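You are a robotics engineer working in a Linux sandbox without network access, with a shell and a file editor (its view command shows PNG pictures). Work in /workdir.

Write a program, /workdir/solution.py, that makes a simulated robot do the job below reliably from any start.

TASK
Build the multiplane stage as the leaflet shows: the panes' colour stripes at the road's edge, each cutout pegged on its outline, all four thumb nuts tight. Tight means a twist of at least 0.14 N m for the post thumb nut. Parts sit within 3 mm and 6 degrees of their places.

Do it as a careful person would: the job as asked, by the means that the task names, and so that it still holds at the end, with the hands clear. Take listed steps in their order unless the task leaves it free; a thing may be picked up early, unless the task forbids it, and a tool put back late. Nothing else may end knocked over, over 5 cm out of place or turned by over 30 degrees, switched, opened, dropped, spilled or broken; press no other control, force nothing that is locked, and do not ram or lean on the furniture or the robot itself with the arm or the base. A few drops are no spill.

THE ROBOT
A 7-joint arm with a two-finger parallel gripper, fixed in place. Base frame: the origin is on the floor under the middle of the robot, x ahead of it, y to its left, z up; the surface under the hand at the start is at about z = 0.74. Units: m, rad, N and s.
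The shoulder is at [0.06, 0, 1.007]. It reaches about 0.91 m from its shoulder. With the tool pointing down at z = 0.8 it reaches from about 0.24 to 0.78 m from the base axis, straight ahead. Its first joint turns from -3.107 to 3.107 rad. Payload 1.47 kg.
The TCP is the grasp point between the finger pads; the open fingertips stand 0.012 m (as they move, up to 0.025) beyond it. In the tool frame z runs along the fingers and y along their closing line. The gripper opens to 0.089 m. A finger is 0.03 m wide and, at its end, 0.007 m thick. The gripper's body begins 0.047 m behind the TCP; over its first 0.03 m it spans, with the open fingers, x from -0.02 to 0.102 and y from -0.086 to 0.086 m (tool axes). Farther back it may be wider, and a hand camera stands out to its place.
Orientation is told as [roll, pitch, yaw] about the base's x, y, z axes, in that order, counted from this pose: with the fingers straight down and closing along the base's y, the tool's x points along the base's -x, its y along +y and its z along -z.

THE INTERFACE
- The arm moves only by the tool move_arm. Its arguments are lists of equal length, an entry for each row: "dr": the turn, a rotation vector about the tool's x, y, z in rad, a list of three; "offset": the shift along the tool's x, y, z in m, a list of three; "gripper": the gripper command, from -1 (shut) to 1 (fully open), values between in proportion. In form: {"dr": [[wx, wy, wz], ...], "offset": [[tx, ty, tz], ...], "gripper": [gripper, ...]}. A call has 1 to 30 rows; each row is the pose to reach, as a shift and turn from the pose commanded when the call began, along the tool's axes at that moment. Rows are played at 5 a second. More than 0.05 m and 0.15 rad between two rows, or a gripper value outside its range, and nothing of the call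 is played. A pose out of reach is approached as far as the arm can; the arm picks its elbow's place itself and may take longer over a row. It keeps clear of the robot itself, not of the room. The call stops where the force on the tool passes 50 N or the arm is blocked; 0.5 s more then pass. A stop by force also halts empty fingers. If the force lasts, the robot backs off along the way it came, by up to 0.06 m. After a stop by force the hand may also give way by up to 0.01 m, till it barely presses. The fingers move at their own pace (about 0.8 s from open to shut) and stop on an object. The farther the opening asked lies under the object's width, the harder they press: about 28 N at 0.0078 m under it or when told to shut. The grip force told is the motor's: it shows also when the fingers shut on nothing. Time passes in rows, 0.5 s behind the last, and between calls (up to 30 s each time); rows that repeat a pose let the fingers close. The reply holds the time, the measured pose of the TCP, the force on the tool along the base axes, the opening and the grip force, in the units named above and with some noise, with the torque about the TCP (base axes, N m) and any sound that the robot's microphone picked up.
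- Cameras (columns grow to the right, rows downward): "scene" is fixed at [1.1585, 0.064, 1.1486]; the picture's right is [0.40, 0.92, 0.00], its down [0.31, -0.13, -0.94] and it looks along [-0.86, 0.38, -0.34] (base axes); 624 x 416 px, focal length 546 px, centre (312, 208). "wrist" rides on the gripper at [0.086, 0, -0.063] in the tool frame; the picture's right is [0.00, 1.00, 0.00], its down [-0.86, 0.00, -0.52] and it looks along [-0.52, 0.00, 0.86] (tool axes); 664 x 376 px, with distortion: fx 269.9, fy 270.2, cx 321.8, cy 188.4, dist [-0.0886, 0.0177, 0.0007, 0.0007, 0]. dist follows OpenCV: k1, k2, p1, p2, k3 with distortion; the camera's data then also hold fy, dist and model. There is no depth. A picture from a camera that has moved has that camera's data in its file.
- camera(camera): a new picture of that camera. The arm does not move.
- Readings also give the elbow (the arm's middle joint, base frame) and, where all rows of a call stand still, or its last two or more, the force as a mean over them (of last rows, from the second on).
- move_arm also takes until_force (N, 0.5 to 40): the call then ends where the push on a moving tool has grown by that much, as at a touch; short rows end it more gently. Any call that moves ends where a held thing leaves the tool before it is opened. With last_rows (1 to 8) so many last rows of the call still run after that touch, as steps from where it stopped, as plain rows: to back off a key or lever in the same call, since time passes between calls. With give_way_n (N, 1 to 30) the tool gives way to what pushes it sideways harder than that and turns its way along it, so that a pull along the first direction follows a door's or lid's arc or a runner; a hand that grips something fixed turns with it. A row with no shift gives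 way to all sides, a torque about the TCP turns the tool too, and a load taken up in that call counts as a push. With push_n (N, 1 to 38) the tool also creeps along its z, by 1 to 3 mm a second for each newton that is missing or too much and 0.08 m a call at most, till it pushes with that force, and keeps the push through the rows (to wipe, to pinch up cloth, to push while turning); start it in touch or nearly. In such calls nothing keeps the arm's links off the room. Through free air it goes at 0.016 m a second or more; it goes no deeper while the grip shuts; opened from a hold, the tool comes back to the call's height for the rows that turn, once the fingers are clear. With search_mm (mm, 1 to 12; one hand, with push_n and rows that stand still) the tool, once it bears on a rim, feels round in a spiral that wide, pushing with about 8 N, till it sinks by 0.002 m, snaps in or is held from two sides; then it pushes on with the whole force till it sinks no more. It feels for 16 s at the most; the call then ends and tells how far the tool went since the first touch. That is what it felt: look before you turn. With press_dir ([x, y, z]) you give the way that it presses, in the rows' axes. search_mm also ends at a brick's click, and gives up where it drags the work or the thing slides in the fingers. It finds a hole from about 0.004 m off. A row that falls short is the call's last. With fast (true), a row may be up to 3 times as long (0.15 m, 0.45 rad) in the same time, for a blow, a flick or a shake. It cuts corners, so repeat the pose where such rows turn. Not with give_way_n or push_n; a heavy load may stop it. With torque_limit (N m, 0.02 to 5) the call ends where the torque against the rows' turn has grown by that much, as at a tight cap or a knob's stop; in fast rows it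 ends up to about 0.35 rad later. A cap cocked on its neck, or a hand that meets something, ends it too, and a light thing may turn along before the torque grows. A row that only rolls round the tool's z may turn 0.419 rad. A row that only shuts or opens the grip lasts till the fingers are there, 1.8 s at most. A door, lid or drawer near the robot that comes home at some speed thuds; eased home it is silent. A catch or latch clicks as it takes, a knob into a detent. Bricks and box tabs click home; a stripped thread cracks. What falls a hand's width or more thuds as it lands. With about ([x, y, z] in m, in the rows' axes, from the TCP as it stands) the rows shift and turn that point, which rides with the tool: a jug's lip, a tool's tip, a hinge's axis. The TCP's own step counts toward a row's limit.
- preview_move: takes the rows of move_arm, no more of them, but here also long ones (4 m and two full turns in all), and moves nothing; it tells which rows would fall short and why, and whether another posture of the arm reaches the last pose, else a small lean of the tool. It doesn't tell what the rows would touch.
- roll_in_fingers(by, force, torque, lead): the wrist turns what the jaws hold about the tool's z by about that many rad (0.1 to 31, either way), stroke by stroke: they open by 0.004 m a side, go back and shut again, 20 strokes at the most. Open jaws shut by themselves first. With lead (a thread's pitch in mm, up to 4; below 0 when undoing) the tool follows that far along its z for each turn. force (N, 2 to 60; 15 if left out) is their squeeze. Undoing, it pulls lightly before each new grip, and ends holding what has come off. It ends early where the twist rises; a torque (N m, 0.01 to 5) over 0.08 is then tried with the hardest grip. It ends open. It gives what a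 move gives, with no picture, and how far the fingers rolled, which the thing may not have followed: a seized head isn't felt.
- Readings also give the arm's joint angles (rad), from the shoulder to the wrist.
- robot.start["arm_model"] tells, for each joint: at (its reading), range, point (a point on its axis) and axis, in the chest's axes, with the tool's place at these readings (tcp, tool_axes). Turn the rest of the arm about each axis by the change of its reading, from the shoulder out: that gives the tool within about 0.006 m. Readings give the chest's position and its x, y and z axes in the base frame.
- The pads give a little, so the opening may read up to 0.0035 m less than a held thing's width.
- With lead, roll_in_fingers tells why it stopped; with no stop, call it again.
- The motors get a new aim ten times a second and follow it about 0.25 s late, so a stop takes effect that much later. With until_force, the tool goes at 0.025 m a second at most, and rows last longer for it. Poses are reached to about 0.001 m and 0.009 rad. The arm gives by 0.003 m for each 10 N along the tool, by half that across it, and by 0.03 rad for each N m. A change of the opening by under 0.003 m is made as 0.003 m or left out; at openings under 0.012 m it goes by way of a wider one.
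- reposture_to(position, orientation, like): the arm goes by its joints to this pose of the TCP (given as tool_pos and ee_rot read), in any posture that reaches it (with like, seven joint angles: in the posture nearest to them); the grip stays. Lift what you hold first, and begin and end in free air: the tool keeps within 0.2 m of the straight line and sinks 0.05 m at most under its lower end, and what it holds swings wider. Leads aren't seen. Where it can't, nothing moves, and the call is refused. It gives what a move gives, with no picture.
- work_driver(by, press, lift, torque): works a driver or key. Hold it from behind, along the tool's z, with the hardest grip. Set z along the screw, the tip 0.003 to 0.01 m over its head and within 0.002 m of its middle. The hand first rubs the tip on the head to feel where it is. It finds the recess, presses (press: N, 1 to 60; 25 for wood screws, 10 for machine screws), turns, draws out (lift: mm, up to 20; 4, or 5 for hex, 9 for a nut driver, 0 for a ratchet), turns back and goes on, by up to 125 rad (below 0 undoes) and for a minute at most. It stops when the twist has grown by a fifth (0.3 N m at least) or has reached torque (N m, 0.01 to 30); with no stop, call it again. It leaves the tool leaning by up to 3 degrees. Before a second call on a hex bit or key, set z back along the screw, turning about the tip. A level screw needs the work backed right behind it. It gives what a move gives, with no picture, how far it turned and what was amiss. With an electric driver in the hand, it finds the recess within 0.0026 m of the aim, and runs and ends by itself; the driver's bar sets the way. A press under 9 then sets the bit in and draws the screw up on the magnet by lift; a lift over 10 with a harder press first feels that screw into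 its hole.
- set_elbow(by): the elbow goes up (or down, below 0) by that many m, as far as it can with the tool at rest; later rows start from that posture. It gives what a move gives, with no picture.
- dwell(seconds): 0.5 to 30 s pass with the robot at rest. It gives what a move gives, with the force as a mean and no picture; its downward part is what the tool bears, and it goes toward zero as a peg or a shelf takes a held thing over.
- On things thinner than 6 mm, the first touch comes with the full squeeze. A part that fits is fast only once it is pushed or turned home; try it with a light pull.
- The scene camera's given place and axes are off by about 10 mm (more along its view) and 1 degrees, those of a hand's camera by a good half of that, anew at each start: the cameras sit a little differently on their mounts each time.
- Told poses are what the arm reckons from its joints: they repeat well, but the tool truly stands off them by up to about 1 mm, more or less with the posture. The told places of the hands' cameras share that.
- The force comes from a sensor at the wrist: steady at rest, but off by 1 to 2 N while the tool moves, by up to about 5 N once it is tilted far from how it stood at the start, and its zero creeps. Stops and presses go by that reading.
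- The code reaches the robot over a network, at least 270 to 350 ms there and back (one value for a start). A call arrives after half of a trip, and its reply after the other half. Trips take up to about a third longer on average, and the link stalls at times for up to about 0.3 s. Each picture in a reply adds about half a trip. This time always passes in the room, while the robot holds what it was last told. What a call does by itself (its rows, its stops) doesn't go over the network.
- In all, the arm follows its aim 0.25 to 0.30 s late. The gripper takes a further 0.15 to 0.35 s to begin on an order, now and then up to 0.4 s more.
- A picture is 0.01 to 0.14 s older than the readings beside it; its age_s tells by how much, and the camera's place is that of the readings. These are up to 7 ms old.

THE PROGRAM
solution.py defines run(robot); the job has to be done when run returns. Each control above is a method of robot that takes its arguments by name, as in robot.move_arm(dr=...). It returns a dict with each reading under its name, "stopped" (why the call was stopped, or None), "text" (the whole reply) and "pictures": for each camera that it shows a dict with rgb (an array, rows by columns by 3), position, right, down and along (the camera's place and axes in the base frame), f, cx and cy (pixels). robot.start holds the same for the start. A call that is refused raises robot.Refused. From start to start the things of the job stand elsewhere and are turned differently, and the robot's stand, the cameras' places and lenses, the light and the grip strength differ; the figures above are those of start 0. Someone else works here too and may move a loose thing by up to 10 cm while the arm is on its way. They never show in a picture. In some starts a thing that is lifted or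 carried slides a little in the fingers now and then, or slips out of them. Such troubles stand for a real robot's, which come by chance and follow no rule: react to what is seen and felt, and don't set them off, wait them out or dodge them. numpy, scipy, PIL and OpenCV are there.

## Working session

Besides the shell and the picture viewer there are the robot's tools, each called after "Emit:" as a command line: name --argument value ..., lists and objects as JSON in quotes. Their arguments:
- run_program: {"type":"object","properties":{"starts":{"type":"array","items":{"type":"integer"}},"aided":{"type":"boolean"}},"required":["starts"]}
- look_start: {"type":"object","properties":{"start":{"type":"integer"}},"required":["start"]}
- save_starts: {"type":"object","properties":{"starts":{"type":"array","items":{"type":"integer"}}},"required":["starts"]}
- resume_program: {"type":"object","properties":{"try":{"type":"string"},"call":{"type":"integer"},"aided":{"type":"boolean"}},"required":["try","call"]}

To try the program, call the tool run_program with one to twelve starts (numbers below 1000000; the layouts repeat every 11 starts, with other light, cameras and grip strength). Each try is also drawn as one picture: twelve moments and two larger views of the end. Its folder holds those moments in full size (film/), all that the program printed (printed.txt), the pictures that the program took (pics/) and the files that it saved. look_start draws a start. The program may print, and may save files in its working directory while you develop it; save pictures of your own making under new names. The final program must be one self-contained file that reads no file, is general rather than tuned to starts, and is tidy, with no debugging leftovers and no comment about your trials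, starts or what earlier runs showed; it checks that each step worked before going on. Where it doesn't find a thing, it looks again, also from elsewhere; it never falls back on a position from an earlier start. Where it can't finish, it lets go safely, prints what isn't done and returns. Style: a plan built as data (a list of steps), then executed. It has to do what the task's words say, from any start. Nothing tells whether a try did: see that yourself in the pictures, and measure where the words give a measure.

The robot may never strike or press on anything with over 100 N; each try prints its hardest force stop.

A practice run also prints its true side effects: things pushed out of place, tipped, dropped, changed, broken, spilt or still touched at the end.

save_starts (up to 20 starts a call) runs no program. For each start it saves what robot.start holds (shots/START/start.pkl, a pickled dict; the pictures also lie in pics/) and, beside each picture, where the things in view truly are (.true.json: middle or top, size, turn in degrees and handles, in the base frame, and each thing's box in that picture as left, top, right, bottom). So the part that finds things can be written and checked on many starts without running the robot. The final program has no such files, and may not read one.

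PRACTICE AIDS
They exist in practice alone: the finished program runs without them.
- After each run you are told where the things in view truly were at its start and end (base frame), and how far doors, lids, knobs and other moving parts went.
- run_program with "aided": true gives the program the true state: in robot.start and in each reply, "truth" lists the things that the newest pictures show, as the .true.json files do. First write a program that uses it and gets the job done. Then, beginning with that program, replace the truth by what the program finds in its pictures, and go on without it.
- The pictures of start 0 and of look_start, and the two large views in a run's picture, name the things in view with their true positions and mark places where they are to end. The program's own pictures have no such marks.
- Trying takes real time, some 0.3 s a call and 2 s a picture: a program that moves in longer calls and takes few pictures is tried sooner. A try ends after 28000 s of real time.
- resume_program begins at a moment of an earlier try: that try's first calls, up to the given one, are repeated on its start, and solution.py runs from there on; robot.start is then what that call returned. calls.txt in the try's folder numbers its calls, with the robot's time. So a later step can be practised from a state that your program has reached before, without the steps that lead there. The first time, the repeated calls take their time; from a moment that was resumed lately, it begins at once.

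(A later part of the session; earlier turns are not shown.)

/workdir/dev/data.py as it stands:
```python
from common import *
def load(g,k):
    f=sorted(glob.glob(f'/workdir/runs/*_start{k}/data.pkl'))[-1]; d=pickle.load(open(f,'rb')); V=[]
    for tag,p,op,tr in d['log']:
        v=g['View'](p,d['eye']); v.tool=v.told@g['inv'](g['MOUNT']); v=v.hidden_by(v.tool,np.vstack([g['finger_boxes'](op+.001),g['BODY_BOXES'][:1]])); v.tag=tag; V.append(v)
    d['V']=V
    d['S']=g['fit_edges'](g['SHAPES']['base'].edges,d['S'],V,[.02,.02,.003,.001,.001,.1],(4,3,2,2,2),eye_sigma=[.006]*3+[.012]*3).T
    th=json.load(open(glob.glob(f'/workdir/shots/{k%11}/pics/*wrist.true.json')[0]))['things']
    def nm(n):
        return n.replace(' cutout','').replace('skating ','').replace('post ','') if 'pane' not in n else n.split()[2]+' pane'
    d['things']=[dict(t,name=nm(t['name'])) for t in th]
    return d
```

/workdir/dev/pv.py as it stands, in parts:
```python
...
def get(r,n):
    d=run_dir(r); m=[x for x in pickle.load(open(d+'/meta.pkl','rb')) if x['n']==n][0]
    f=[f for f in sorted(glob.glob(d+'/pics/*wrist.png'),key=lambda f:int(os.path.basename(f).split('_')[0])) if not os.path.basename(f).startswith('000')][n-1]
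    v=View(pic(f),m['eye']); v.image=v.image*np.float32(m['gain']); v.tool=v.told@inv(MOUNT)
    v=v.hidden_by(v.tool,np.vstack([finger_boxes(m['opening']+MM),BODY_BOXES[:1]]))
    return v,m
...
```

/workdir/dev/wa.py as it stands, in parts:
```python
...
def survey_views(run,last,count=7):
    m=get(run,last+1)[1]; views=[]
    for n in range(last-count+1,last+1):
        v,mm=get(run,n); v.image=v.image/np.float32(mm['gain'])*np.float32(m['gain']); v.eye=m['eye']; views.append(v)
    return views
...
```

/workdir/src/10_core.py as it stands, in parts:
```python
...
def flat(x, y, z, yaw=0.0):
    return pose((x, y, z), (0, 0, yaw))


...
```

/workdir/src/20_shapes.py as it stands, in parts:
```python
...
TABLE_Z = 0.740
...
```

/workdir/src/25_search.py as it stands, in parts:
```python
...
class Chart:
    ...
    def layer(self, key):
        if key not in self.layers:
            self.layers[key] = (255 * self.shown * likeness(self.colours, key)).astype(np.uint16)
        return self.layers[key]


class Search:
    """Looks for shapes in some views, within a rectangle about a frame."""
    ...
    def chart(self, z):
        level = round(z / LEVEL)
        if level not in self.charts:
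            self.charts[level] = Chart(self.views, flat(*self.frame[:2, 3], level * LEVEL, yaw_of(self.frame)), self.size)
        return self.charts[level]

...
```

```bash
cd /workdir; cat src/60_scout.py
```

```text
# ---------------------------------------------------------------- getting about and looking

# Rounds of places on the stage to look at, each with the hand's turn; the later ones only when a part is missing.
SURVEY = [([(0, .03), (-.27, .03), (-.28, -.12), (-.05, -.12), (.17, -.12), (.39, -.12), (.29, .03)], -90),
          ([(.45, 0), (.4, -.2), (.13, -.2), (.1, .02), (-.1, .02), (-.13, -.2), (-.4, -.2), (-.45, 0)], -130)]
WATCHED_MIDDLE, WATCHED_SIZE, SLANT = flat(0, -0.07, 0), (1.25, 0.6), -15 * DEG
# How a load may have slid between the pads: mm sideways and down, and its turn.
SLIDES = [(0, 0, 0), (0, 4, 0), (0, 8, 0), (0, 0, 0.12), (0, 0, -0.12), (0, 3, 0.3), (0, 3, -0.3), (4, 0, 0), (-4, 0, 0)]


class Scout:
    """Takes the hand about over the table, and keeps the world as its camera sees it."""

    def __init__(self, robot):
        self.arm, self.world = Arm(robot), World(None)
        self.held = self.hold = self.gripped = None

    def headroom(self, T):
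        """How far the hand and its load are, at a tool pose, over the height at which they clear everything."""
        low = lowest(T, hand_boxes(self.arm.width))
        return (min(low, lowest(T @ self.hold, self.held.shape.bounds)) if self.held else low) - self.world.clear_height

    def aloft(self, T, direction=UP):
        return drawn_in(nudged(T, direction * max(0, -self.headroom(T)) / max(direction[2], 0.4)))

    def check_load(self, stop=None):
        """Notes it when the load has left the fingers."""
        if self.held and stop:
            self.arm.wait()
        if self.held and self.arm.opening < 3 * MM:
            part, self.held = self.held, None
            self.lose(part, "slipped out of the fingers")

    def lose(self, part, how):
        self.world.parts.remove(part)
        raise Trouble(f"the {part.shape.name} {how}")

    def go(self, *goals, **options):
        stop = self.arm.move(*goals, **options)
        self.check_load(stop)
        if stop:
            raise (Rethink if stop == FELL_SHORT else Trouble)(stop)

    def rise(self, direction=UP, step=0.025):
        if self.headroom(self.arm.aim) < -3 * MM:
            self.go(self.aloft(self.arm.aim, direction), step=step)

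    def travel(self, goal):
        """Goes up, over everything, and down to the goal."""
        self.rise()
        over = self.aloft(goal)
        for last_try in (False, True):
            try:
                self.go(*map(self.aloft, between(self.arm.aim, over, self.hold[:3, 3] if self.held else (0, 0, 0))), step=0.048)
                break
            except Rethink:
                if last_try:
                    raise
            finally:
                self.arm.straighten()
        if np.linalg.norm(difference(self.arm.aim, goal)) > 1.5 * MM:
            self.go(goal, step=0.02)

    def look_from(self, T):
        """A view from this tool pose, or from as near to it as the arm gets."""
        with suppress(Rethink):
            self.travel(T)
        return self.arm.look()

    def look_at(self, point, yaw, distance=0.3, lean=20 * DEG):
        return self.look_from(self.aloft(overlook(point, yaw, lean, distance)))

    def look_closely(self, shape, T, yaw):
        """A slanting view of a shape that may lie at T, from as near as the things about it allow."""
        point, boxes = shape.middle(T), hand_boxes(self.arm.width) + [[-0.015], [0.015]]
        things = np.vstack([self.world.obstacles(point), apply(raised(T, 0.01), shape.body)])
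        for distance in np.arange(0.14 + shape.radius, 0.4, 0.02):
            tool = overlook(point, yaw, SLANT, distance)
            if self.headroom(tool) > 0 or not self.world.intrusion(tool, boxes) and all(
                    gap_to(raised(tool, by), boxes, things) == ROOM for by in (0, 0.03, 0.06)):
                return self.look_from(tool)
        return self.look_at(point, yaw)

    def open_sides(self, point):
        """The hand's yaws from which what is built doesn't hide a point; all of them, if there are few such."""
        yaws = bearing(point) - np.arange(60, 301, 30) * DEG
        stack = cKDTree(np.vstack([apply(self.world.stage, SHAPES["base"].body)] + [part.points for part in self.world.built]))
        sights = [np.linspace(point, apply(overlook(point, yaw, SLANT, 0.2), MOUNT[:3, 3]), 50)[4:] for yaw in yaws]
        clear = np.array([stack.query(sight)[0].min() > 5 * MM for sight in sights])
        return yaws[clear] if clear.sum() > 2 else yaws

    def masked(self, view, parts, without=None):
        """The view without what the load and these parts hide."""
        if self.held and self.held is not without:
            view = view.hidden_by(view.tool @ self.hold, self.held.shape.boxes)
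        for part in parts:
            if part is not without and part is not self.held:
                view = view.hidden_by(part.T, part.shape.boxes)
        return view

    def find_stage(self):
        """Finds the stage's base, first where the pictures at hand show it and then all round."""
        base, arm = SHAPES["base"], self.arm
        hints = [place for view in (View(arm.robot.start["pictures"]["scene"]), arm.first_view)
                 for place in Search([view], flat(*view.on_level(view.centre, STAGE_Z)), (1.2, 1.2)).find(base, -UP, MAT_Z, 1)]
        places = [T[:3, 3] for _, T in sorted(hints, key=lambda place: -place[0])]
        places += [apply(flat(*SHOULDER[:2], STAGE_Z, angle * DEG), (0.55, 0, 0)) for angle in (80, 40, 0, -40, -80, -120, 120)]
        for place in places:
            view = self.look_at(place, bearing(place) - np.pi)
            for score, T in Search([view], flat(*place), (0.8, 0.8)).find(base, -UP, MAT_Z, 1):
                log("stage hint", score, T)
                if score > 0.28:
                    views = [self.look_at(T[:3, 3], bearing(T[:3, 3]) + turn * DEG, 0.23, lean * DEG)
                             for turn, lean in ((90, 20), (135, -10), (225, -10), (270, 20))]
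                    if self.calibrate(T, views + [view], (16, 16, 12, 12, 8, 6, 4, 3, 2, 2, 2)):
                        return views
        raise Trouble("the stage's base was not found")

    def calibrate(self, T, views, reaches):
        """Fits the base, and with it the camera's mount; tells whether that worked."""
        fit = fit_edges(SHAPES["base"].edges, T, views, (0.02, 0.02, 3 * MM, 0.001, 0.001, 0.1), reaches,
                        eye_sigma=[6 * MM] * 3 + [0.012] * 3)
        log("calibrate", fit.score, fit.T, difference(self.arm.eye, np.eye(4)) * 1000)
        if fit.score > DOUBTFUL:
            self.world.move_stage(fit.T)
        else:
            self.arm.eye[:] = np.eye(4)
        return fit.score > DOUBTFUL

    def look_round(self, places, turn):
        stage = self.world.stage
        return [self.look_at(apply(stage, (x, y, 0)), yaw_of(stage) + turn * DEG) for x, y in places]

    def first_survey(self):
        """Finds the stage, sets the camera's mount and brightness right, and finds the parts."""
        self.arm.roll_to(0)
        close_views = self.find_stage()
        views = self.look_round(*SURVEY[0])
        if not self.calibrate(self.world.stage, close_views + views, (4, 3, 2, 2, 2)):
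            raise Trouble("the stage's base was lost from sight")
        chart = Chart(views, self.world.stage @ flat(0, -0.065, MAT_Z - STAGE_Z), (0.66, 0.27))
        self.arm.gain = float(sum(PALETTE["mat"][0]) / np.median(chart.colours[chart.shown], axis=0).sum())
        for view in views:
            view.image = view.image * self.arm.gain
        self.find_parts(views, tidy=True)

    def survey(self):
        """Finds the stage again, sees which loose parts still lie where they did, and finds the others."""
        views = self.look_round(*SURVEY[0])
        self.relocate_stage(views)
        for part in self.world.loose:
            near = [self.masked(view, self.world.parts, part) for view in best_views(views, part.T[:3, 3], 3)]
            fit = sighting(part.shape, part.T, near, (2 * MM, 2 * MM, MM, 0.03, 0.03, 0.04), (4, 3, 2, 2))
            if fit.merit > DOUBTFUL or fit.score > CLEAR:
                part.T = self.world.settled(part.shape, fit.T)
            elif fit.count > 10:
                log("gone", part.shape.name, fit.merit, fit.score)
                self.world.parts.remove(part)
        self.find_parts(views, tidy=False)

    def find_parts(self, views, tidy):
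        """Picks the missing parts out of the views, and looks from elsewhere for those that aren't in them."""
        world = self.world
        for places, turn in [([], 0)] + SURVEY[1:]:
            views = views + self.look_round(places, turn)
            search = Search([self.masked(view, world.built) for view in views], world.stage @ WATCHED_MIDDLE, WATCHED_SIZE)
            world.chart_ground(search)
            for shape in sorted(world.missing, key=lambda shape: -shape.radius):
                self.hunt(search, shape, tidy and not places)
            if not world.missing:
                break
        log("missing", [shape.name for shape in world.missing])
        world.chart_ground(search)

    def hunt(self, search, shape, tidy):
        """Adds the missing parts of a shape to the world. On a tidy table they lie face up, and a
        clear fit is enough; otherwise each likely place is looked at closely."""
        world, doubtful, looks = self.world, [], 0

        def is_free(T):
            return world.could_lie(shape, T, world.parts) and not overlaps(shape, T, [part for part in world.refuted if part.shape is shape])

        for fit in candidates(search, shape, shape.face_up if tidy else shape.downs, world.grounds(shape, not tidy), is_free):
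            log("found", shape.name, fit.merit, inv(world.stage) @ fit.T)
            plain = tidy and fit.merit > CLEAR - 0.08 and (shape.kind == "cutout" or tilt_of(fit.T) < 0.2)
            seen = fit if plain else self.inspect(shape, fit.T)
            if seen and (plain or seen.merit > CLEAR):
                world.parts.append(Part(shape, world.settled(shape, seen.T)))
            else:
                world.refuted.append(Part(shape, fit.T))
                looks, doubtful = looks + 1, doubtful + [(seen, world.refuted[-1])] * bool(seen)
            if not world.missing[shape] or looks == 3:
                break
        for seen, guess in sorted(doubtful, key=lambda pair: 0.08 * (world.height_of(shape, pair[0].T) > 0.013) - pair[0].merit):
            if world.missing[shape] and not overlaps(shape, seen.T, world.parts):
                world.parts.append(Part(shape, world.settled(shape, seen.T)))
                world.refuted.remove(guess)

    def inspect(self, shape, guess, without=None):
        """Looks from three sides at a part that may lie any way up about the guess; returns its fit, or None."""
        world, middle, others = self.world, shape.middle(guess), self.world.besides(without)
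        yaws = self.open_sides(middle)
        yaws = sorted([yaws[0], yaws[len(yaws) // 2], yaws[-1]], reverse=wrist_pose(self.arm.aim)[1] < 0)
        views = [self.masked(self.look_closely(shape, guess, yaw), others) for yaw in yaws]
        search = Search(views, flat(*middle), [2 * shape.radius + 0.13] * 2)
        fit = scrutinise(search, shape, guess, world.grounds(shape, True), lambda T: world.could_lie(shape, T, others))
        log("INSPECT", shape.name, *([fit.merit, fit.score, marks_seen(shape, fit.T, views), inv(world.stage) @ fit.T] if fit else []))
        return fit if fit and fit.merit > DOUBTFUL else None

    def fit_stage(self, T, views, sigma, reaches):
        """Fits the base near T, through what is built on it."""
        built = [Part(part.shape, T @ part.seat) for part in self.world.built]
        return fit_edges(SHAPES["base"].edges, T, [self.masked(view, built) for view in views],
                         (sigma, sigma, 0.3 * MM, 0.001, 0.001, 5 * sigma), reaches)

    def follow_stage(self, view):
        """Takes up a small shift of the stage. Where its base hardly shows, the topmost parts have to be in their places."""
        world = self.world
        fit = self.fit_stage(world.stage, [view], 1.5 * MM, (4, 3, 2, 2))
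        log("stage", fit.score, fit.count, difference(fit.T, world.stage) * 1000)
        if fit.score > 0.3:
            world.move_stage(fit.T)
        elif not any(fit_edges(part.shape.edges, part.T, [self.masked(view, [])], (MM,) * 3 + (0.005,) * 3, (3, 2, 2)).score > 0.45
                     for part in sorted(world.built, key=lambda part: part.seat[2, 3])[-3:]):
            raise Trouble("the stage isn't where it was")

    def relocate_stage(self, views):
        """Finds the stage again, wherever it may have been pushed."""
        stage = self.world.stage
        guesses = [stage] + [T for _, T in Search(views, stage, (0.55, 0.55)).find(SHAPES["base"], -UP, MAT_Z, 3)]
        views = best_views(views, stage[:3, 3], 4)
        fits = [self.fit_stage(self.fit_stage(T, views, 8 * MM, (8, 6, 4, 3)).T, views, 2 * MM, (3, 2, 2)) for T in guesses]
        fit = max(fits, key=lambda fit: fit.score)
        log("relocate", [round(fit.score, 2) for fit in fits], difference(fit.T, stage) * 1000)
        if fit.score < 0.3:
            raise Trouble("the stage was lost from sight")
        self.world.move_stage(fit.T)

    def refit(self, part, views):
        """Fits a loose part in close views. It has to lie about where it was thought to, in the newest too."""
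        shape, views = part.shape, [self.masked(view, self.world.parts, part) for view in views]
        fit = sighting(shape, part.T, views, (3 * MM, 3 * MM, 1.5 * MM, 0.04, 0.04, 0.05))
        if fit.count < 10:
            return
        if fit.merit < CLEAR:
            log("refit first", fit.merit, fit.score)
            loose = max([examine(shape, part.T, views, 12)] + [sighting(shape, fit.T @ twin, views) for twin in shape.twins],
                        key=lambda fit: fit.merit)
            fit = loose if loose.merit > fit.merit + 0.15 else fit
        newest = fit_edges(shape.edges, fit.T, views[-1:], (0.5 * MM,) * 3 + (0.005,) * 3, (2, 2))
        log("refit", shape.name, fit.merit, fit.score, newest.score, difference(fit.T, part.T) * 1000, "tilt", tilt_of(fit.T) / DEG)
        if fit.merit < DOUBTFUL and fit.score < 0.45 or newest.count > 10 and newest.score < 0.28:
            self.lose(part, "isn't where it was")
        part.T = self.world.settled(shape, fit.T)

    def refit_hold(self, view, askew=False):
        """Fits the load in the fingers. Its distance from the camera is hard to tell, so it is taken to sit as
        it was gripped, or to have slid straight down, unless it was gripped askew or isn't seen so.
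        The hand's shadow spoils the colours, so only the edges count."""
        tool, up = view.tool, upward(view.tool)
        axes = np.c_[np.cross(tool[:3, 1], up), tool[:3, 1], up]
        pads = pose(apply(tool, (0, 0, tip_reach(self.arm.opening) - 4 * MM)), axes)
        gripped = [tool @ hold for hold in self.gripped]
        slides = [pads @ pose((x * MM, 0, -z * MM), (0, turn, 0)) @ inv(pads) @ gripped[0] for x, z, turn in SLIDES]

        def best(guesses, shifts, turns, reaches=(10, 8, 6, 4, 3, 2, 2)):
            fits = [fit_edges(self.held.shape.edges, T, [view], np.r_[np.array(shifts) * MM, turns], reaches, axes=axes) for T in guesses]
            return max(fits, key=lambda fit: fit.score * min(1, fit.count / 15))

        fit = kept = best(gripped, (0.6, 0.6, 0.8), (0.012, 0.02, 0.012), (5, 4, 3, 2, 2))
        slid = best(slides[:1 if kept.score > 0.7 else -2], (0.6, 0.8, 4), (0.03, 0.15, 0.02))
        log("hold", kept.score, difference(inv(tool) @ kept.T, self.gripped[0]) * 1000, "slid", slid.score, difference(inv(tool) @ slid.T, self.gripped[0]) * 1000)
        fit = slid if slid.score > fit.score + 0.1 else fit
        if askew or fit.score < 0.35:
            moved = best(slides + gripped[1:], (4, 1.5, 4), (0.04, 0.15, 0.04))
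            log("moved", moved.score, difference(inv(tool) @ moved.T, self.gripped[0]) * 1000)
            fit = moved if moved.score > fit.score + (0.1 if askew else 0.2) else fit
        self.hold = inv(tool) @ fit.T if fit.score > 0.2 else self.gripped[0]
        if fit is not kept or len(self.gripped) > 1:
            self.gripped = [self.hold]
```

```bash
cd /workdir; cat src/70_build.py
```

```text
# ---------------------------------------------------------------- building

HOVER = 3 * MM
SNUG, TIGHT, TWIST = 0.12, 0.14, 0.22
PITCH, FREE_TURN, SWEEP, SWING, TWISTS = 1.0 * MM, 30.0, 0.031, 2.3, 14
ATTEMPTS, FETCHES = 10, 7


def guide_points(shape):
    """The holes or pegs by which a part finds its seat."""
    if shape.kind == "cutout":
        return np.c_[shape.pegs * MM, np.full(2, -shape.height)]
    xs, ys = {"pane": (POST_X, POST_Y), "riser": (0, POST_Y), "nut": (0, 0)}[shape.kind]
    return np.array([(x * MM, y * MM, -shape.height) for x in (-xs, xs) for y in (-ys, ys)])


def probes(shape):
    """Offsets from its seat at which to offer a part, till it goes in."""
    turns = [flat(0, 0, 0, turn * DEG) for turn in (12, -12, 24, -24) if shape.hides_pegs]
    return [np.eye(4)] * 2 + turns + [flat(*xy, 0) for xy in circle(0, 0, 1.4 * MM, count=6)[[0, 3, 1, 4, 2, 5]]]


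def is_in_seat(shape, T, seat):
    """Whether a part at T sits in a seat; a nut may still be on its way down the thread."""
    error, folds = difference(T, seat), 0 if shape.hides_pegs else shape.folds
    if shape.kind == "nut":
        return np.hypot(*error[:2]) < 2.7 * MM and -2 * MM < error[2] < 9 * MM and tilt_of(T) < 0.2
    return np.linalg.norm(error[:3]) < 2.7 * MM and tilt_of(T) < 4 * DEG and abs(wrap(folds * (yaw_of(T) - yaw_of(seat)))) <= folds * 5 * DEG


def twist_reached(stop):
    """The twist at which the rolling of a nut ended, from the reason given."""
    figure = re.search(r"about ([\d.]+) N m", stop)
    return float(figure[1]) if figure else TWIST * ("rose to the torque" in stop)


class Builder(Scout):
    """Carries out the steps of the plan."""

    def __init__(self, robot):
        super().__init__(robot)
        self.remaining, self.grip, self.turned = list(PLAN), None, 0.0
        self.mishaps = (Trouble, robot.Refused, ValueError, IndexError)

    # ---- taking and letting go

    def reach_for(self, part, grip):
        """Brings the open fingers round a part, looking at it twice on the way in; returns the grip as it then is."""
        arm, name, views = self.arm, part.shape.name, []
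        self.rise()
        arm.width = min(FULL_OPENING, grip.opening)
        self.travel(self.aloft(nudged(grip.tool, STANDOFF * grip.way_in + 0.05 * grip.lift), grip.lift))
        for standoff in (STANDOFF, 0.025):
            views.append(arm.look())
            self.refit(part, views)
            before, grip = grip.tool, grip_for(grip.way, part.T)
            turn = np.linalg.norm(difference(grip.tool, before)[3:])
            if turn > 0.8 or Site(self.world, part, part.T, UNDER_WAY).taking(grip) == np.inf:
                raise Rethink(f"the {name} lies otherwise than it seemed")
            self.go(nudged(grip.tool, standoff * grip.way_in), step=0.025)
        if arm.slide(grip.tool[:3, 3] - arm.aim[:3, 3], 4, 4 * MM):
            short = (arm.T[:3, 3] - grip.tool[:3, 3]) @ grip.way_in
            log("approach stopped", short * 1000)
            self.go(nudged(arm.aim, (MM if short < 1.5 * MM else STANDOFF) * grip.way_in), step=0.02)
            if short >= 1.5 * MM:
                self.lose(part, "has something in the way of the fingers")
        return grip

    def take(self, part, grip):
        """Picks a part up and sees how it sits in the fingers."""
        arm = self.arm
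        log("TAKE", part.shape.name, inv(self.world.stage) @ part.T, grip)
        self.world.failures.append((part.T[:3, 3], grip.way))
        grip = self.reach_for(part, grip)
        miss = inv(arm.T) @ grip.tool
        arm.set_opening(0)
        log("gripped", arm.opening, grip.width, difference(miss, np.eye(4)) * 1000)
        if not -4.5 * MM < arm.opening - grip.width < 3 * MM:
            arm.set_opening(min(FULL_OPENING, max(grip.opening, arm.opening + 4 * MM)))
            self.go(nudged(arm.aim, STANDOFF * grip.way_in), step=0.02)
            self.lose(part, "was not gripped as meant")
        self.gripped = [nudged(miss @ hold, (0, -miss[1, 3], 0)) for hold in grip.holds]
        self.held, self.hold, self.grip = part, self.gripped[0], grip
        self.go(raised(arm.aim, 6 * MM), step=3 * MM)
        self.rise(grip.lift)
        self.refit_hold(arm.look(), askew=bool(grip.way.skew or grip.way.roll))

    def let_go(self):
        """Opens the fingers a little and draws them away upwards."""
        arm, part = self.arm, self.held
        part.T = arm.T @ self.hold
        arm.set_opening(min(FULL_OPENING, arm.opening + MM + RELEASE_GAP))
        self.held = None
        self.go(nudged(arm.aim, 0.02 * upward(arm.aim)), step=5 * MM)
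        self.rise()

    def lower(self, by, force, step):
        """Lowers the load till it bears on something; tells whether it does."""
        arm = self.arm
        bottom = arm.aim[2, 3] - by
        while arm.aim[2, 3] > bottom + 0.5 * MM:
            before = arm.T[2, 3]
            stopped = arm.slide((0, 0, bottom - arm.aim[2, 3]), force, step)
            log("lower", stopped, (arm.T[2, 3] - bottom) * 1000, np.array(arm.reading["ft_force"]), arm.reading["ft_torque"])
            self.check_load(stopped and "left the tool" in arm.reading["text"])
            if not stopped or before - arm.T[2, 3] < 0.5 * MM:
                return stopped
        return False

    def put_down(self, T, insist=False):
        """Sets the load down at a pose on the table. Unless it insists, it keeps hold where the load meets something too soon."""
        arm = self.arm
        log("PUT DOWN", inv(self.world.stage) @ T)
        self.travel(drawn_in(raised(T, 0.035) @ inv(self.hold), MM))
        self.refit_hold(arm.look())
        self.go(drawn_in(raised(T, 0.03) @ inv(self.hold), MM), step=0.01)
        self.lower(0.022, 3, 5 * MM) or self.lower(0.013, 2, 1.5 * MM)
        height = (arm.T @ self.hold)[2, 3] - T[2, 3]
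        log("put down at", height * 1000)
        if insist or height < 7 * MM + self.held.shape.radius / 8:
            self.go(raised(arm.aim, 0.5 * MM))
            self.let_go()

    def put_back(self):
        """Sets the load down with the hand where it took it."""
        self.put_down(self.grip.tool @ self.hold, insist=True)

    # ---- moving a part to where it can be taken better

    def outlook(self, part):
        """The step in which a part will be built in, and the world as it will be by then."""
        index = [step.part for step in self.remaining].index(part.shape.name)
        return self.remaining[index], self.world.after(self.remaining[:index])

    def fetch(self, part):
        """Moves a part to a place from which it can be taken to its seat, or turns it nearer to face up."""
        grip = choose_grip(self.world, part)[1]
        if not grip:
            return self.make_room(part)
        place = choose_rest(self.world, part, grip, grip.holds[0], *self.outlook(part))
        if place is None:
            self.world.failures.append((part.T[:3, 3], grip.way))
            raise Rethink(f"there's no place to set the {part.shape.name} down")
        self.take(part, grip)
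        self.set_aside(place)

    def set_aside(self, place=None):
        """Sets the load down at the place, or at another, or else where it was; then sees how it has come to lie."""
        world, part = self.world, self.held
        for _ in range(3):
            if place is None or Site(world, part, place, UNDER_WAY).lowering(place @ inv(self.hold), self.grip.width, 0) == np.inf:
                place = choose_rest(world, part, self.grip, self.hold, *self.outlook(part))
            if place is None:
                break
            with suppress(Rethink):
                self.put_down(place)
            if not self.held:
                return self.review(part)
            world.block(place, part.shape)
            place = None
        self.put_back()
        self.review(part)

    def review(self, part):
        """Sees how a part that was just let go has come to lie. A disc that was let go tipped and
        stands level has its pegs across the axis that it was tipped about."""
        shape, released = part.shape, resting(part.shape, part.T)
        fit = self.inspect(shape, landed(shape, released), part)
        if not fit:
            self.lose(part, "isn't where it was set down")
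        part.T = self.world.settled(shape, fit.T)
        if shape.hides_pegs:
            stands_level = tilt_of(part.T) < 0.2 and abs(tilt_of(released) - DISC_TIP) < 0.1
            if stands_level:
                part.T = flat(*part.T[:3, 3], yaw_of(released) + np.pi / 2)
            part.pegs_known = stands_level or 0.2 < tilt_of(part.T) < FALLEN

    def make_room(self, part):
        """Moves away the nearest of the loose things that hem a part in."""
        near, part.needs_room = cKDTree(part.points), True
        gaps = {other: near.query(other.points)[0].min() for other in self.world.loose if other is not part and other.shape.kind != "pane"}
        for other in sorted(gaps, key=gaps.get):
            if gaps[other] < NEIGHBOURHOOD and choose_grip(self.world, other)[1]:
                return self.fetch(other)
        self.lose(part, "can't be gripped where it lies")

    def clear_the_way(self):
        """Fetches the parts for later steps that lie on others, or that the growing stage would keep the hand from."""
        world = self.world
        for part in world.loose:
            step, later = self.outlook(part)
            if step is not self.remaining[0] and part.shape.kind != "pane":
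                hemmed_in = np.linalg.norm(part.T[:2, 3] - world.stage[:2, 3]) < 0.2 and not choose_grip(later, part, step, limit=EASY)[1]
                if (hemmed_in or world.is_perched(part)) and choose_grip(world, part)[1]:
                    self.fetch(part)

    # ---- seating

    def support(self, step, view):
        """The stage's frame as the step's part finds it: a cutout goes by the pane that it stands on."""
        self.follow_stage(view)
        if SHAPES[step.part].kind != "cutout":
            return self.world.stage
        pane = [part for part in self.world.built if part.shape.kind == "pane"][-1]
        over = [part for part in self.world.built if part.seat[2, 3] > pane.seat[2, 3]]
        fit = fit_edges(pane.shape.edges, pane.T, [self.masked(view, over)], (MM, MM, 0.3 * MM, 0.002, 0.002, 0.01), (4, 3, 2, 2))
        log("pane", fit.score, difference(fit.T, pane.T) * 1000)
        return raised(fit.T, -pane.seat[2, 3])

    def insert(self, step):
        """Lowers the load into its seat, feeling round for it if need be; returns the seat."""
        arm, part, world = self.arm, self.held, self.world
        shape, entry, width = part.shape, entry_of(step), arm.opening
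        site = Site(world, part, world.stage @ seat_of(step), UNDER_WAY)
        cost, yaw = site.seating(self.hold, width, entry)
        if cost == np.inf:
            raise Rethink(f"the {shape.name} can't be seated as it is held")
        seat = seat_of(step) @ flat(0, 0, 0, yaw)
        log("INSERT", step, cost)
        self.travel(raised(world.stage @ seat, entry + 0.012) @ inv(self.hold))
        for probe in probes(shape):
            view = arm.look()
            self.refit_hold(view)
            goal = self.support(step, view) @ seat @ probe
            if Site(world, part, goal, UNDER_WAY).lowering(goal @ inv(self.hold), width, entry) == np.inf:
                log("probe skipped")
                continue
            hover = raised(goal, entry + HOVER) @ inv(self.hold)
            self.go(hover, step=0.01)
            error = arm.settle(hover, apply(self.hold, guide_points(shape)), 0.5 * MM if shape.kind == "nut" else 0.7 * MM, 4)
            log("settled", error * 1000)
            if self.press_home(shape, goal, entry):
                return seat
            self.go(raised(hover, 3 * MM), step=0.01)
        raise Trouble(f"the {shape.name} would not go into its seat")

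    def press_home(self, shape, goal, entry):
        """Lowers the load from just over its entry; tells whether it got down to the goal."""
        def height():
            return (self.arm.T @ self.hold)[2, 3] - goal[2, 3]

        if shape.kind == "nut":
            self.lower(HOVER + 7 * MM, 2, MM)
            log("nut at", height() * 1000)
            return self.start_thread()
        self.lower(HOVER + 7 * MM, 1.5 if shape.kind == "pane" else 2, MM)
        log("entered", (height() - entry) * 1000)
        if height() > entry - 2.5 * MM:
            return False
        if height() > 7 * MM:
            self.lower(height() - 4 * MM, 5, 4 * MM)
        if height() > -0.5 * MM:
            self.lower(height() + 2.5 * MM, 4, 1.5 * MM)
        log("home", difference(self.arm.T @ self.hold, goal) * 1000)
        return height() < 2.2 * MM

    # ---- screwing

    def start_thread(self):
        """Gives the nut in the fingers a first turn on its post; tells whether a light pull then finds it fast."""
        arm = self.arm
        self.turned = arm.roll_to(SWING, PITCH, torque_limit=SNUG)
        top = arm.aim[2, 3] + 5 * MM
        fast = all(arm.slide((0, 0, top - arm.aim[2, 3]), 3, MM) for _ in range(2))
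        log("pulled", self.turned, fast, (arm.T[2, 3] - top) * 1000 + 5, np.array(arm.reading["ft_force"]))
        return fast

    def regrip(self, tips, angle):
        """Takes a nut on its post anew, with the last joint at the angle; tells whether the fingers have it."""
        arm, width = self.arm, 2 * NUT_RADIUS * MM
        arm.set_opening(width + 8 * MM)
        self.go(raised(arm.aim, 2 * MM))
        arm.roll_to(angle)
        tool = tips @ flat(0, 0, -tip_reach(width), yaw_of(inv(tips) @ arm.T))
        self.go(raised(tool, 2 * MM), tool, step=0.01)
        arm.set_opening(0)
        state("shut", arm, tips)  # dev
        return abs(arm.opening - width) < 4 * MM

    def screw_down(self, nut, seat):
        """Runs a nut down its post with long strokes and then tightens it. The fingers sweep all round, so
        their tips stay over what stands near the post. Where that leaves them little of the nut, a twist
        counts only if it is reached while that thing is in the gap between them, and can't have caused it."""
        arm, axes = self.arm, self.arm.aim[:3, :3]
        around = self.world.obstacles(seat[:3, 3], nut)
        distance = np.linalg.norm(around[:, :2] - seat[:2, 3], axis=1)
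        neighbour = around[np.argmax(np.where((distance > 8 * MM) & (distance < SWEEP), around[:, 2] - 0.05 * distance, 0))]
        floor, deepest = neighbour[2] + SWEEP * np.sin(tilt_of(arm.aim)), seat[2, 3] - 7 * MM

        def tips(clearance):
            return pose((*seat[:2, 3], max(floor + clearance, deepest)), axes)

        log("SCREW", (nut.T[2, 3] - seat[2, 3]) * 1000, (floor - seat[2, 3]) * 1000, tilt_of(arm.aim) / DEG)
        while self.turned < FREE_TURN and self.regrip(tips(2.6 * MM), -SWING):
            self.turned += arm.roll_to(SWING, PITCH, torque_limit=SNUG)
            state("rolled %.1f" % self.turned, arm, tips(2.6 * MM))  # dev
            if arm.reading["stopped"]:
                break
        x, y, _ = (neighbour - seat[:3, 3]) @ arm.T[:3, :3]
        crowded = neighbour[2] > deepest
        start = (arm.roll + np.arctan2(y, x) + SWING) % np.pi - SWING if crowded else -1.0
        clearances = [1.4 * MM, 0.9 * MM, 0.4 * MM]
        for _ in range(TWISTS):
            while clearances and not self.regrip(tips(clearances[0]), start):
                clearances.pop(0)
            if not clearances:
                break
            start_read = arm.roll
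            reply = arm.adopt(arm.robot.roll_in_fingers(by=3, force=15, torque=TWIST, lead=PITCH / MM))
            arm.width = arm.opening
            state("tightened %.1f" % reply["fingers rolled"], arm, tips(clearances[0]))  # dev
            if twist_reached(reply["stopped"] or "") >= 1.2 * TIGHT and not (crowded and abs(arm.roll - start_read) > 0.45):
                return
        arm.set_opening(2 * NUT_RADIUS * MM + 8 * MM)
        self.lose(nut, "doesn't get tight")

    def check_seat(self, part, seat):
        """Draws the hand away, and counts the part as built in if it is seen in its seat."""
        world, shape = self.world, part.shape
        self.rise()
        view = self.masked(self.arm.look(), [other for other in world.built if other.seat[2, 3] >= seat[2, 3] - MM])
        fit = sighting(shape, world.stage @ seat, [view], (1.5 * MM, 1.5 * MM, 0.7 * MM, 0.01, 0.01, 0.04), (5, 4, 3, 2, 2))
        log("seated?", shape.name, fit.merit, fit.score, difference(inv(world.stage) @ fit.T, seat) * 1000)
        if fit.merit < DOUBTFUL and fit.score < CLEAR or not is_in_seat(shape, fit.T, world.stage @ seat):
            self.lose(part, "isn't seen in its seat")
        self.build_in(part, fit.T, seat)

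    def build_in(self, part, T, seat):
        seen = inv(self.world.stage) @ T
        part.seat = flat(*seen[:2, 3], seat[2, 3], yaw_of(seen))
        self.world.move_stage(self.world.stage)

    def finish(self, part, step):
        """Ends a step whose part was found in its seat: a nut there is never lifted, only tightened."""
        world = self.world
        log("FINISH", step)
        if part.shape.kind != "nut":
            return self.build_in(part, part.T, seat_of(step))
        grip = choose_grip(world, part, step)[1]
        if not grip:
            raise Trouble("the thumb nut on its post can't be reached")
        self.rise()
        self.arm.width = grip.width + 0.012
        self.travel(raised(grip.tool, 0.03))
        self.follow_stage(self.arm.look())
        seat = world.stage @ seat_of(step)
        self.go(nudged(grip.tool, (*(seat[:2, 3] - part.T[:2, 3]), 0.01)), step=0.01)
        self.screw_down(part, seat)
        self.check_seat(part, seat_of(step))

    def bring(self, part, grip, step):
        """Takes a part to its seat and leaves it there; a nut is tightened."""
        arm = self.arm
        self.take(part, grip)
        seat = self.insert(step)
        if part.shape.kind == "nut":
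            part.T, self.held = arm.T @ self.hold, None
            self.screw_down(part, self.world.stage @ seat)
        else:
            self.let_go()
        self.check_seat(part, seat)

    # ---- steps

    def install(self, step):
        """Brings a part to its seat, by way of better places and postures if need be."""
        world = self.world
        for fetched in range(FETCHES):
            parts = [part for part in world.loose if part.shape.name == step.part]
            if not parts:
                raise Trouble(f"no {step.part} was found")
            for part in parts:
                if is_in_seat(part.shape, part.T, world.stage @ seat_of(step)):
                    return self.finish(part, step)
            parts = [part for part in parts if world.is_perched(part)] or parts
            (cost, grip), part = min(((choose_grip(world, part, step, limit=12), part) for part in parts), key=lambda choice: choice[0][0])
            log("STEP", step, cost)
            if grip and part.pegs_known and (cost < EASY or fetched or not choose_grip(world, part, limit=cost - 4)[1]):
                return self.bring(part, grip, step)
            self.fetch(part)
        raise Trouble(f"the {step.part} can't be taken to its seat")

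    def carry_out(self, step):
        """Does a step. After any trouble it frees the hand, takes stock and tries again."""
        trouble, self.turned = None, 0.0
        for _ in range(ATTEMPTS):
            try:
                if self.held:
                    self.set_aside()
                if trouble and not isinstance(trouble, Rethink):
                    self.rise()
                    self.arm.width = FULL_OPENING
                    self.survey()
                if trouble or len(self.remaining) == len(PLAN):
                    self.clear_the_way()
                self.install(step)
                return self.remaining.pop(0)
            except self.mishaps as new:
                trouble = new
                log("TROUBLE", new)
        raise trouble

    def withdraw(self):
        """Sets down what is still held and takes the hand clear."""
        try:
            if self.held:
                self.put_back()
            self.rise()
            self.arm.width = FULL_OPENING
            self.go(drawn_in(raised(self.arm.aim, 0.06)))
        except self.mishaps as trouble:
            print(f"The hand could not be taken clear: {trouble}.")


def run(robot):
    builder = Builder(robot)
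    dev_start(builder)  # dev
    try:
        builder.first_survey()
        for step in PLAN:
            builder.carry_out(step)
        print("The stage is built and its four nuts are tight.")
    except builder.mishaps as trouble:
        print(f"Stopped, because {trouble}. Not done: {', '.join(step.part for step in builder.remaining)}.")
    builder.withdraw()
    dev_end(builder)  # dev
```

```bash
cd /workdir/dev; cat ed.py; cat t_re.py; cat wa.py; cat mock.py; cat lg.sh
```

```text
import glob
def sub(f,a,b):
    f=glob.glob(f'/workdir/src/{f}*')[0]; t=open(f).read(); assert t.count(a)==1,(f,a,t.count(a)); open(f,'w').write(t.replace(a,b))
def cut(f,a,z,b):
    """replace from a up to (not including) z"""
    f=glob.glob(f'/workdir/src/{f}*')[0]; t=open(f).read(); assert t.count(a)==1,(f,a,t.count(a)); i=t.index(a); j=t.index(z,i+1) if z else len(t); open(f,'w').write(t[:i]+b+t[j:])
"""t_re.py run n last shape : candidates of a shape in the survey that ends at picture `last`"""
from wa import *
import time
run,n,last,name=sys.argv[1],int(sys.argv[2]),int(sys.argv[3]),sys.argv[4]; tidy=len(sys.argv)>5
w=world_at(run,n,last); sh=SHAPES[name]
if tidy: w.parts=[p for p in w.parts if p.shape is not sh and p.shape.radius>=sh.radius]
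else: w.parts=[p for p in w.parts if p.shape is not sh or p.seat is not None]
V=survey_views(run,last)
for p in w.built: V=[v.hidden_by(p.T,p.shape.boxes) for v in V]
se=Search(V,w.stage@WATCHED_MIDDLE,WATCHED_SIZE); t=time.time(); seen=[]
for k,f in enumerate(candidates(se,sh,sh.face_up if tidy else sh.downs,w.grounds(sh,not tidy),lambda T:w.could_lie(sh,T,w.parts) and not overlaps(sh,T,seen))):
    print(run,name,'%.2f'%f.merit,desc(inv(w.stage)@f.T),round(time.time()-t)); seen.append(Part(sh,f.T))
    if k==4: break
"""world_at(run,n,first): the world at picture n, ground from the 7 survey pictures that end at `last`"""
from pv import *
exec(open('devlog.py').read(),g); desc=g['_fmt']; g['log']=lambda *a:print('   ',*map(desc,a))
def survey_views(run,last,count=7):
    m=get(run,last+1)[1]; views=[]
    for n in range(last-count+1,last+1):
        v,mm=get(run,n); v.image=v.image/np.float32(mm['gain'])*np.float32(m['gain']); v.eye=m['eye']; views.append(v)
    return views
def world_at(run,n,last):
    m=get(run,n)[1]; w=World(m['stage']); w.parts=[Part(SHAPES[a],T,s) for a,T,s in m['parts']]
    w.chart_ground(Search(survey_views(run,last),w.stage@WATCHED_MIDDLE,WATCHED_SIZE)); return w
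"""mock.py layout seed slip : control flow on a kinematic robot with true perception"""
from data import *
import time,traceback
g=src(); exec(open('devlog.py').read(),g); globals().update(g); desc=g['_fmt']
L,seed,slip=int(sys.argv[1]),int(sys.argv[2]),float(sys.argv[3]); rng=np.random.default_rng(seed)
d=load(g,22+L); res,mat=pickle.load(open(f'/workdir/tmp/sur{22+L}.pkl','rb')); V=[v for v in d['V'] if v.tag=='survey']
for v in V: v.image*=np.float32(334/mat.sum())
W=World(d['S']); W.parts=[Part(SHAPES[n],T) for n,Ts in res.items() for T in Ts]; S=W.stage
W.chart_ground(Search(V,S@WATCHED_MIDDLE,WATCHED_SIZE)); del V,d
os.makedirs(f'/workdir/tmp/m{L}_{seed}',exist_ok=True); os.chdir(f'/workdir/tmp/m{L}_{seed}'); open('log.txt','w')
gt=cKDTree(W.ground[:,:2])
def ground(p): return W.ground[gt.query(p[:,:2])[1],2]
def sink(p): 
    pts=p.points; p.T=raised(p.T,-(pts[:,2]-ground(pts)).min())
def seat_near(p):
    for st in PLAN:
        if st.part==p.shape.name and np.linalg.norm((S@seat_of(st))[:2,3]-p.T[:2,3])<.003 and tilt_of(p.T)<.2: return S@seat_of(st)
def floor_gap(p):
    s=seat_near(p)
    if s is not None: return p.T[2,3]-s[2,3]-(.006 if p.shape.kind=='nut' else 0)
    pts=p.points
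    if p.shape.kind=='pane' and np.linalg.norm(p.T[:2,3]-S[:2,3])<.03: return pts[:,2].min()-S[2,3]-.088
    return (pts[:,2]-ground(pts)).min()
def settle(p):
    if seat_near(p) is not None or p.shape.kind=='pane': p.T=raised(p.T,-floor_gap(p)); return
    sh=p.shape; down=-p.T[2,:3]; t=tilt_of(p.T)/DEG
    if sh.kind=='riser': opts=[s*e for e in np.eye(3) for s in (1,-1)]
    elif sh.kind=='nut': opts=[-UP] if t<62 else [UP] if t>118 else [unit(down*(1,1,0))]
    else: opts=sh.face_up if t<76 else [UP] if t>104 else [unit(down*(1,1,0))]
    new=max(opts,key=lambda o:o@down); a=p.T[:3,:3]@new; m=sh.middle(p.T)
    T=pose(m,unit(np.cross(a,-UP)+1e-12)*np.arccos(np.clip(-a[2],-1,1)))@pose(-m)@p.T; p.T=T; sink(p)
def drop(p):
    sh=p.shape; xy=apply(inv(S),p.T[:3,3])[:2]
    for k in range(3000):
        q=xy+rng.normal(0,.02+k*3e-4,2)
        down={'pane':[-UP],'riser':[-UP]*2+slanted([90],[0]),'nut':[-UP]*7+[UP]+slanted([90],[0])*2,'cutout':sh.face_up[1:]*3+[UP]*3+slanted([90],[-90])}[sh.kind]
        p.T=S@flat(*q,0,rng.uniform(0,7))@sh.lying(down[rng.integers(len(down))]); sink(p); pts=p.points
        oth=np.vstack([apply(S,SHAPES['base'].body)]+[o.points for o in W.besides(p)]+([W.ground[W.ground[:,2]>MAT_Z+MM]] if sh.kind!='pane' else []))
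        if cKDTree(oth[:,:2]).query(pts[:,:2])[0].min()>.004 and -.25<q[1]<.09: break
    g['log']('MOCK DROP',sh.name,inv(S)@p.T); R.drops+=1
class Robot:
    class Refused(Exception): pass
    def __init__(s):
        s.T=pose((.0325,.4981,1.0158),FINGERS_DOWN); s.op=.0888; s.clock=0; s.held=None; s.fuse=None; s.drops=0; s.hits=Counter(); s.turn={}; s.tw=0
        s.start=s.camera(); s.start['pictures']['scene']=s.start['pictures']['wrist']
    def reply(s,stop=None,text='',**k):
        return dict(clock=s.clock,tool_pos=list(s.T[:3,3]),ee_rot=list(Rotation.from_matrix(s.T[:3,:3]@FINGERS_DOWN).as_euler('xyz')),opening=s.op,ft_force=[0,0,0],ft_torque=(-s.T[:3,2]*s.tw).tolist(),grasp_force=0,stopped=stop,text=text+(stop or ''),
                    **{'joint angles':[bearing(s.T[:3,3]-HAND_LENGTH*s.T[:3,2]),0,0,1.8,0,1.2,wrist_pose(s.T)[1]]},**k)
    def camera(s,camera=None):
        C=s.T@MOUNT; s.clock+=.5
        return s.reply(pictures={'wrist':dict(rgb=np.zeros((376,664,3),np.uint8),position=C[:3,3],right=C[:3,0],down=C[:3,1],along=C[:3,2],f=270.,cx=322,cy=188)})
    def dwell(s,seconds): return s.reply()
    def grip(s,w):
        if s.held and w>s.op+MM: p=s.held[0]; s.held=None; s.tw=0; p in s.turn or settle(p)
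        if w<s.op and not s.held:
            b=g['_B']['b']; tip=apply(s.T,(0,0,.02)); want=b.world.failures[-1]
            cands=[p for p in W.parts if any(want[1].grasp is x for x in p.shape.grasps+p.shape.handles)]
            p=min(cands,key=lambda p:np.linalg.norm(p.points-tip,axis=1).min())
            if np.linalg.norm(p.points-tip,axis=1).min()<.02:
                way=want[1]
                if way.skew or way.roll: p.T=s.T@grip_for(way,p.T).holds[0]
                s.op=R.expect()-.0015; s.held=(p,inv(s.T)@p.T); s.fuse=int(rng.integers(4,30)) if rng.random()<slip and p not in s.turn else None; return
        if not s.held: s.op=w
    def expect(s): return g['_B']['b'].world.failures[-1][1].grasp.width
    def move_arm(s,dr,offset,gripper,until_force=None,torque_limit=None):
        assert 1<=len(dr)<=30; T0=s.T; prev=T0; text=''; s.clock+=.9
        for r,o,gr in zip(dr,offset,gripper):
            T=T0@pose(o,r); e=difference(T,prev); prev=T; s.clock+=.2
            if np.linalg.norm(e[:3])>.0501 or np.linalg.norm(e[3:])>(.419 if np.hypot(*r[:2])+np.hypot(*o[:2])<1e-6 else .1501): raise s.Refused(str(e))
            s.grip((gr+1)/2*FULL_OPENING)
            if wrist_pose(T)[0]<-.002: T=drawn_in(T,0); text='out of reach'
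            if torque_limit and s.held:
                p=s.held[0]; a=abs(yaw_of(inv(s.T)@T)); s.turn[p]=s.turn.get(p,0)+a; s.T=T; p.T=raised(p.T,-a/6000); s.held=(p,inv(T)@p.T)
                if s.turn[p]>36: s.tw=.2; return s.reply('torque')
                continue
            if until_force and s.held and s.held[0] in s.turn and T[2,3]>s.T[2,3]: return s.reply('touch')
            old=s.T; s.T=T
            if s.held:
                p=s.held[0]; p.T=T@s.held[1]; gap=floor_gap(p)
                if gap<-.0005 and T[2,3]<old[2,3]:
                    if not until_force: s.hits['ram '+p.shape.name]+=1; g['log']('MOCK RAM',p.shape.name,gap*1000); continue
                    s.T=raised(T,-gap); p.T=s.T@s.held[1]; return s.reply('touch')
                if s.fuse is not None and gap>.01:
                    s.fuse-=1
                    if s.fuse<0 and seat_near(p) is None: s.held=None; s.op=0; drop(p); return s.reply('the held thing left the tool')
            if lowest(T,hand_boxes(s.op))<.87:
                for name,pts in [('base',apply(S,SHAPES['base'].body)),('ground',W.ground[np.abs(W.ground[:,:2]-T[:2,3]).max(1)<.1])]+[(p.shape.name,p.points) for p in W.parts if not(s.held and s.held[0] is p) and np.linalg.norm(p.T[:3,3]-T[:3,3])<.3]:
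                    if gap_to(T,hand_boxes(s.op+.002)+[[.0005],[-.0005]],pts)==0: s.hits[name]+=1; g['log']('MOCK HIT',name)
        return s.reply(None,text)
    def roll_in_fingers(s,by,force,torque,lead):
        s.held=None; s.op=.03; s.clock+=10; s.tw=0
        return s.reply('the twist at the wrist rose to the torque asked for',**{'fingers rolled':1.})
R=Robot()
def fit(edges,T,views,sigma,reaches=(),prior=None,axes=None,eye_sigma=None):
    sh=[x for x in SHAPES.values() if x.edges is edges][0]; Ts=[S] if sh.kind=='base' else [p.T for p in W.parts if p.shape is sh]
    X=min(Ts,key=lambda X:np.linalg.norm(sh.middle(X)-sh.middle(T)))
    if np.linalg.norm(sh.middle(X)-sh.middle(T))>.02: return Fit(T,.1,200,0)
    eq=[X@flat(0,0,0,a) for a in ([0] if sh.folds==1 else [0,np.pi] if sh.kind=='riser' else [yaw_of(inv(X)@T)])]
    if sh.kind=='riser': eq+=[E@turned_over(sh.height/MM) for E in eq]
    return Fit(min(eq,key=lambda E:np.linalg.norm(difference(E,T)[3:])),.8,200,0)
def find(self,shape,down,ground,count):
    assert down.shape==(3,) and .7<ground<.9
    return [(.5,T) for T in ([S] if shape.kind=='base' else [p.T for p in W.parts if p.shape is shape and not(R.held and R.held[0] is p)]) if (np.abs(apply(inv(self.frame),T[:3,3])[:2])<np.array(self.size)/2).all() and .745<ground<.758 and down[2]<-.999]
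def chart_ground(w,search): w.ground,w.mat=W.ground,W.mat
class C:
    def __init__(s,*a): s.colours=np.ones((2,2,3))*111; s.shown=np.ones((2,2),bool)
g.update(fit_edges=fit,colour_match=lambda *a:.8,marks_seen=lambda *a:0.,ochre_round=lambda *a:0.,Chart=C); Search.find=find; World.chart_ground=chart_ground
View.hidden_by=lambda s,T,b:s
g['dev_start']=lambda b:g['_B'].update(b=b)
print('L',L,'seed',seed,end=' ')
try: g['run'](R)
except Exception: traceback.print_exc(limit=-3)
print('   drops',R.drops,'hits',dict(R.hits),flush=True)
#!/bin/bash
# lg.sh run from to [pattern] : log lines between two clock times
awk -v a=$2 -v b=$3 '$1>=a && $1<=b' /workdir/runs/$1/log.txt | grep -E "${4:-.}" | grep -v " found " | sed -e 's/clock.*ft_force/F/; s/| chest position[^|]*| chest axes[^|]*//' | cut -c1-${W:-150}
```

```bash
cd /workdir/dev; export OMP_NUM_THREADS=1; cat > t_bare.py <<'EOF'
from wa import *
ims=[]
for run,last in [('022_start99',46),('022_start92',12),('022_start93',12),('022_start94',12),('022_start95',12),('022_start96',12)]:
    m=get(run,last+1)[1]; V=survey_views(run,last)
    se=Search(V,m['stage']@flat(0,0,0),(1.0,0.6)); c=se.chart(TABLE_Z)
    lab=ndimage.label(ndimage.binary_opening(c.layer('wood')>30))[0]; big=(lab>0)&(np.bincount(lab.ravel())[lab]>800)
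    a=np.clip(c.colours,0,255).astype(np.uint8); b=a.copy(); b[big]=(255,0,255)
    ims.append(np.hstack([a[::-1],b[::-1]]))
im=np.vstack([np.hstack(ims[k:k+2]) for k in (0,2,4)])
cv2.imwrite('/workdir/tmp/a.png',im[...,::-1]); print(im.shape)
EOF
python t_bare.py
```

```text
(600, 1332, 3)
```

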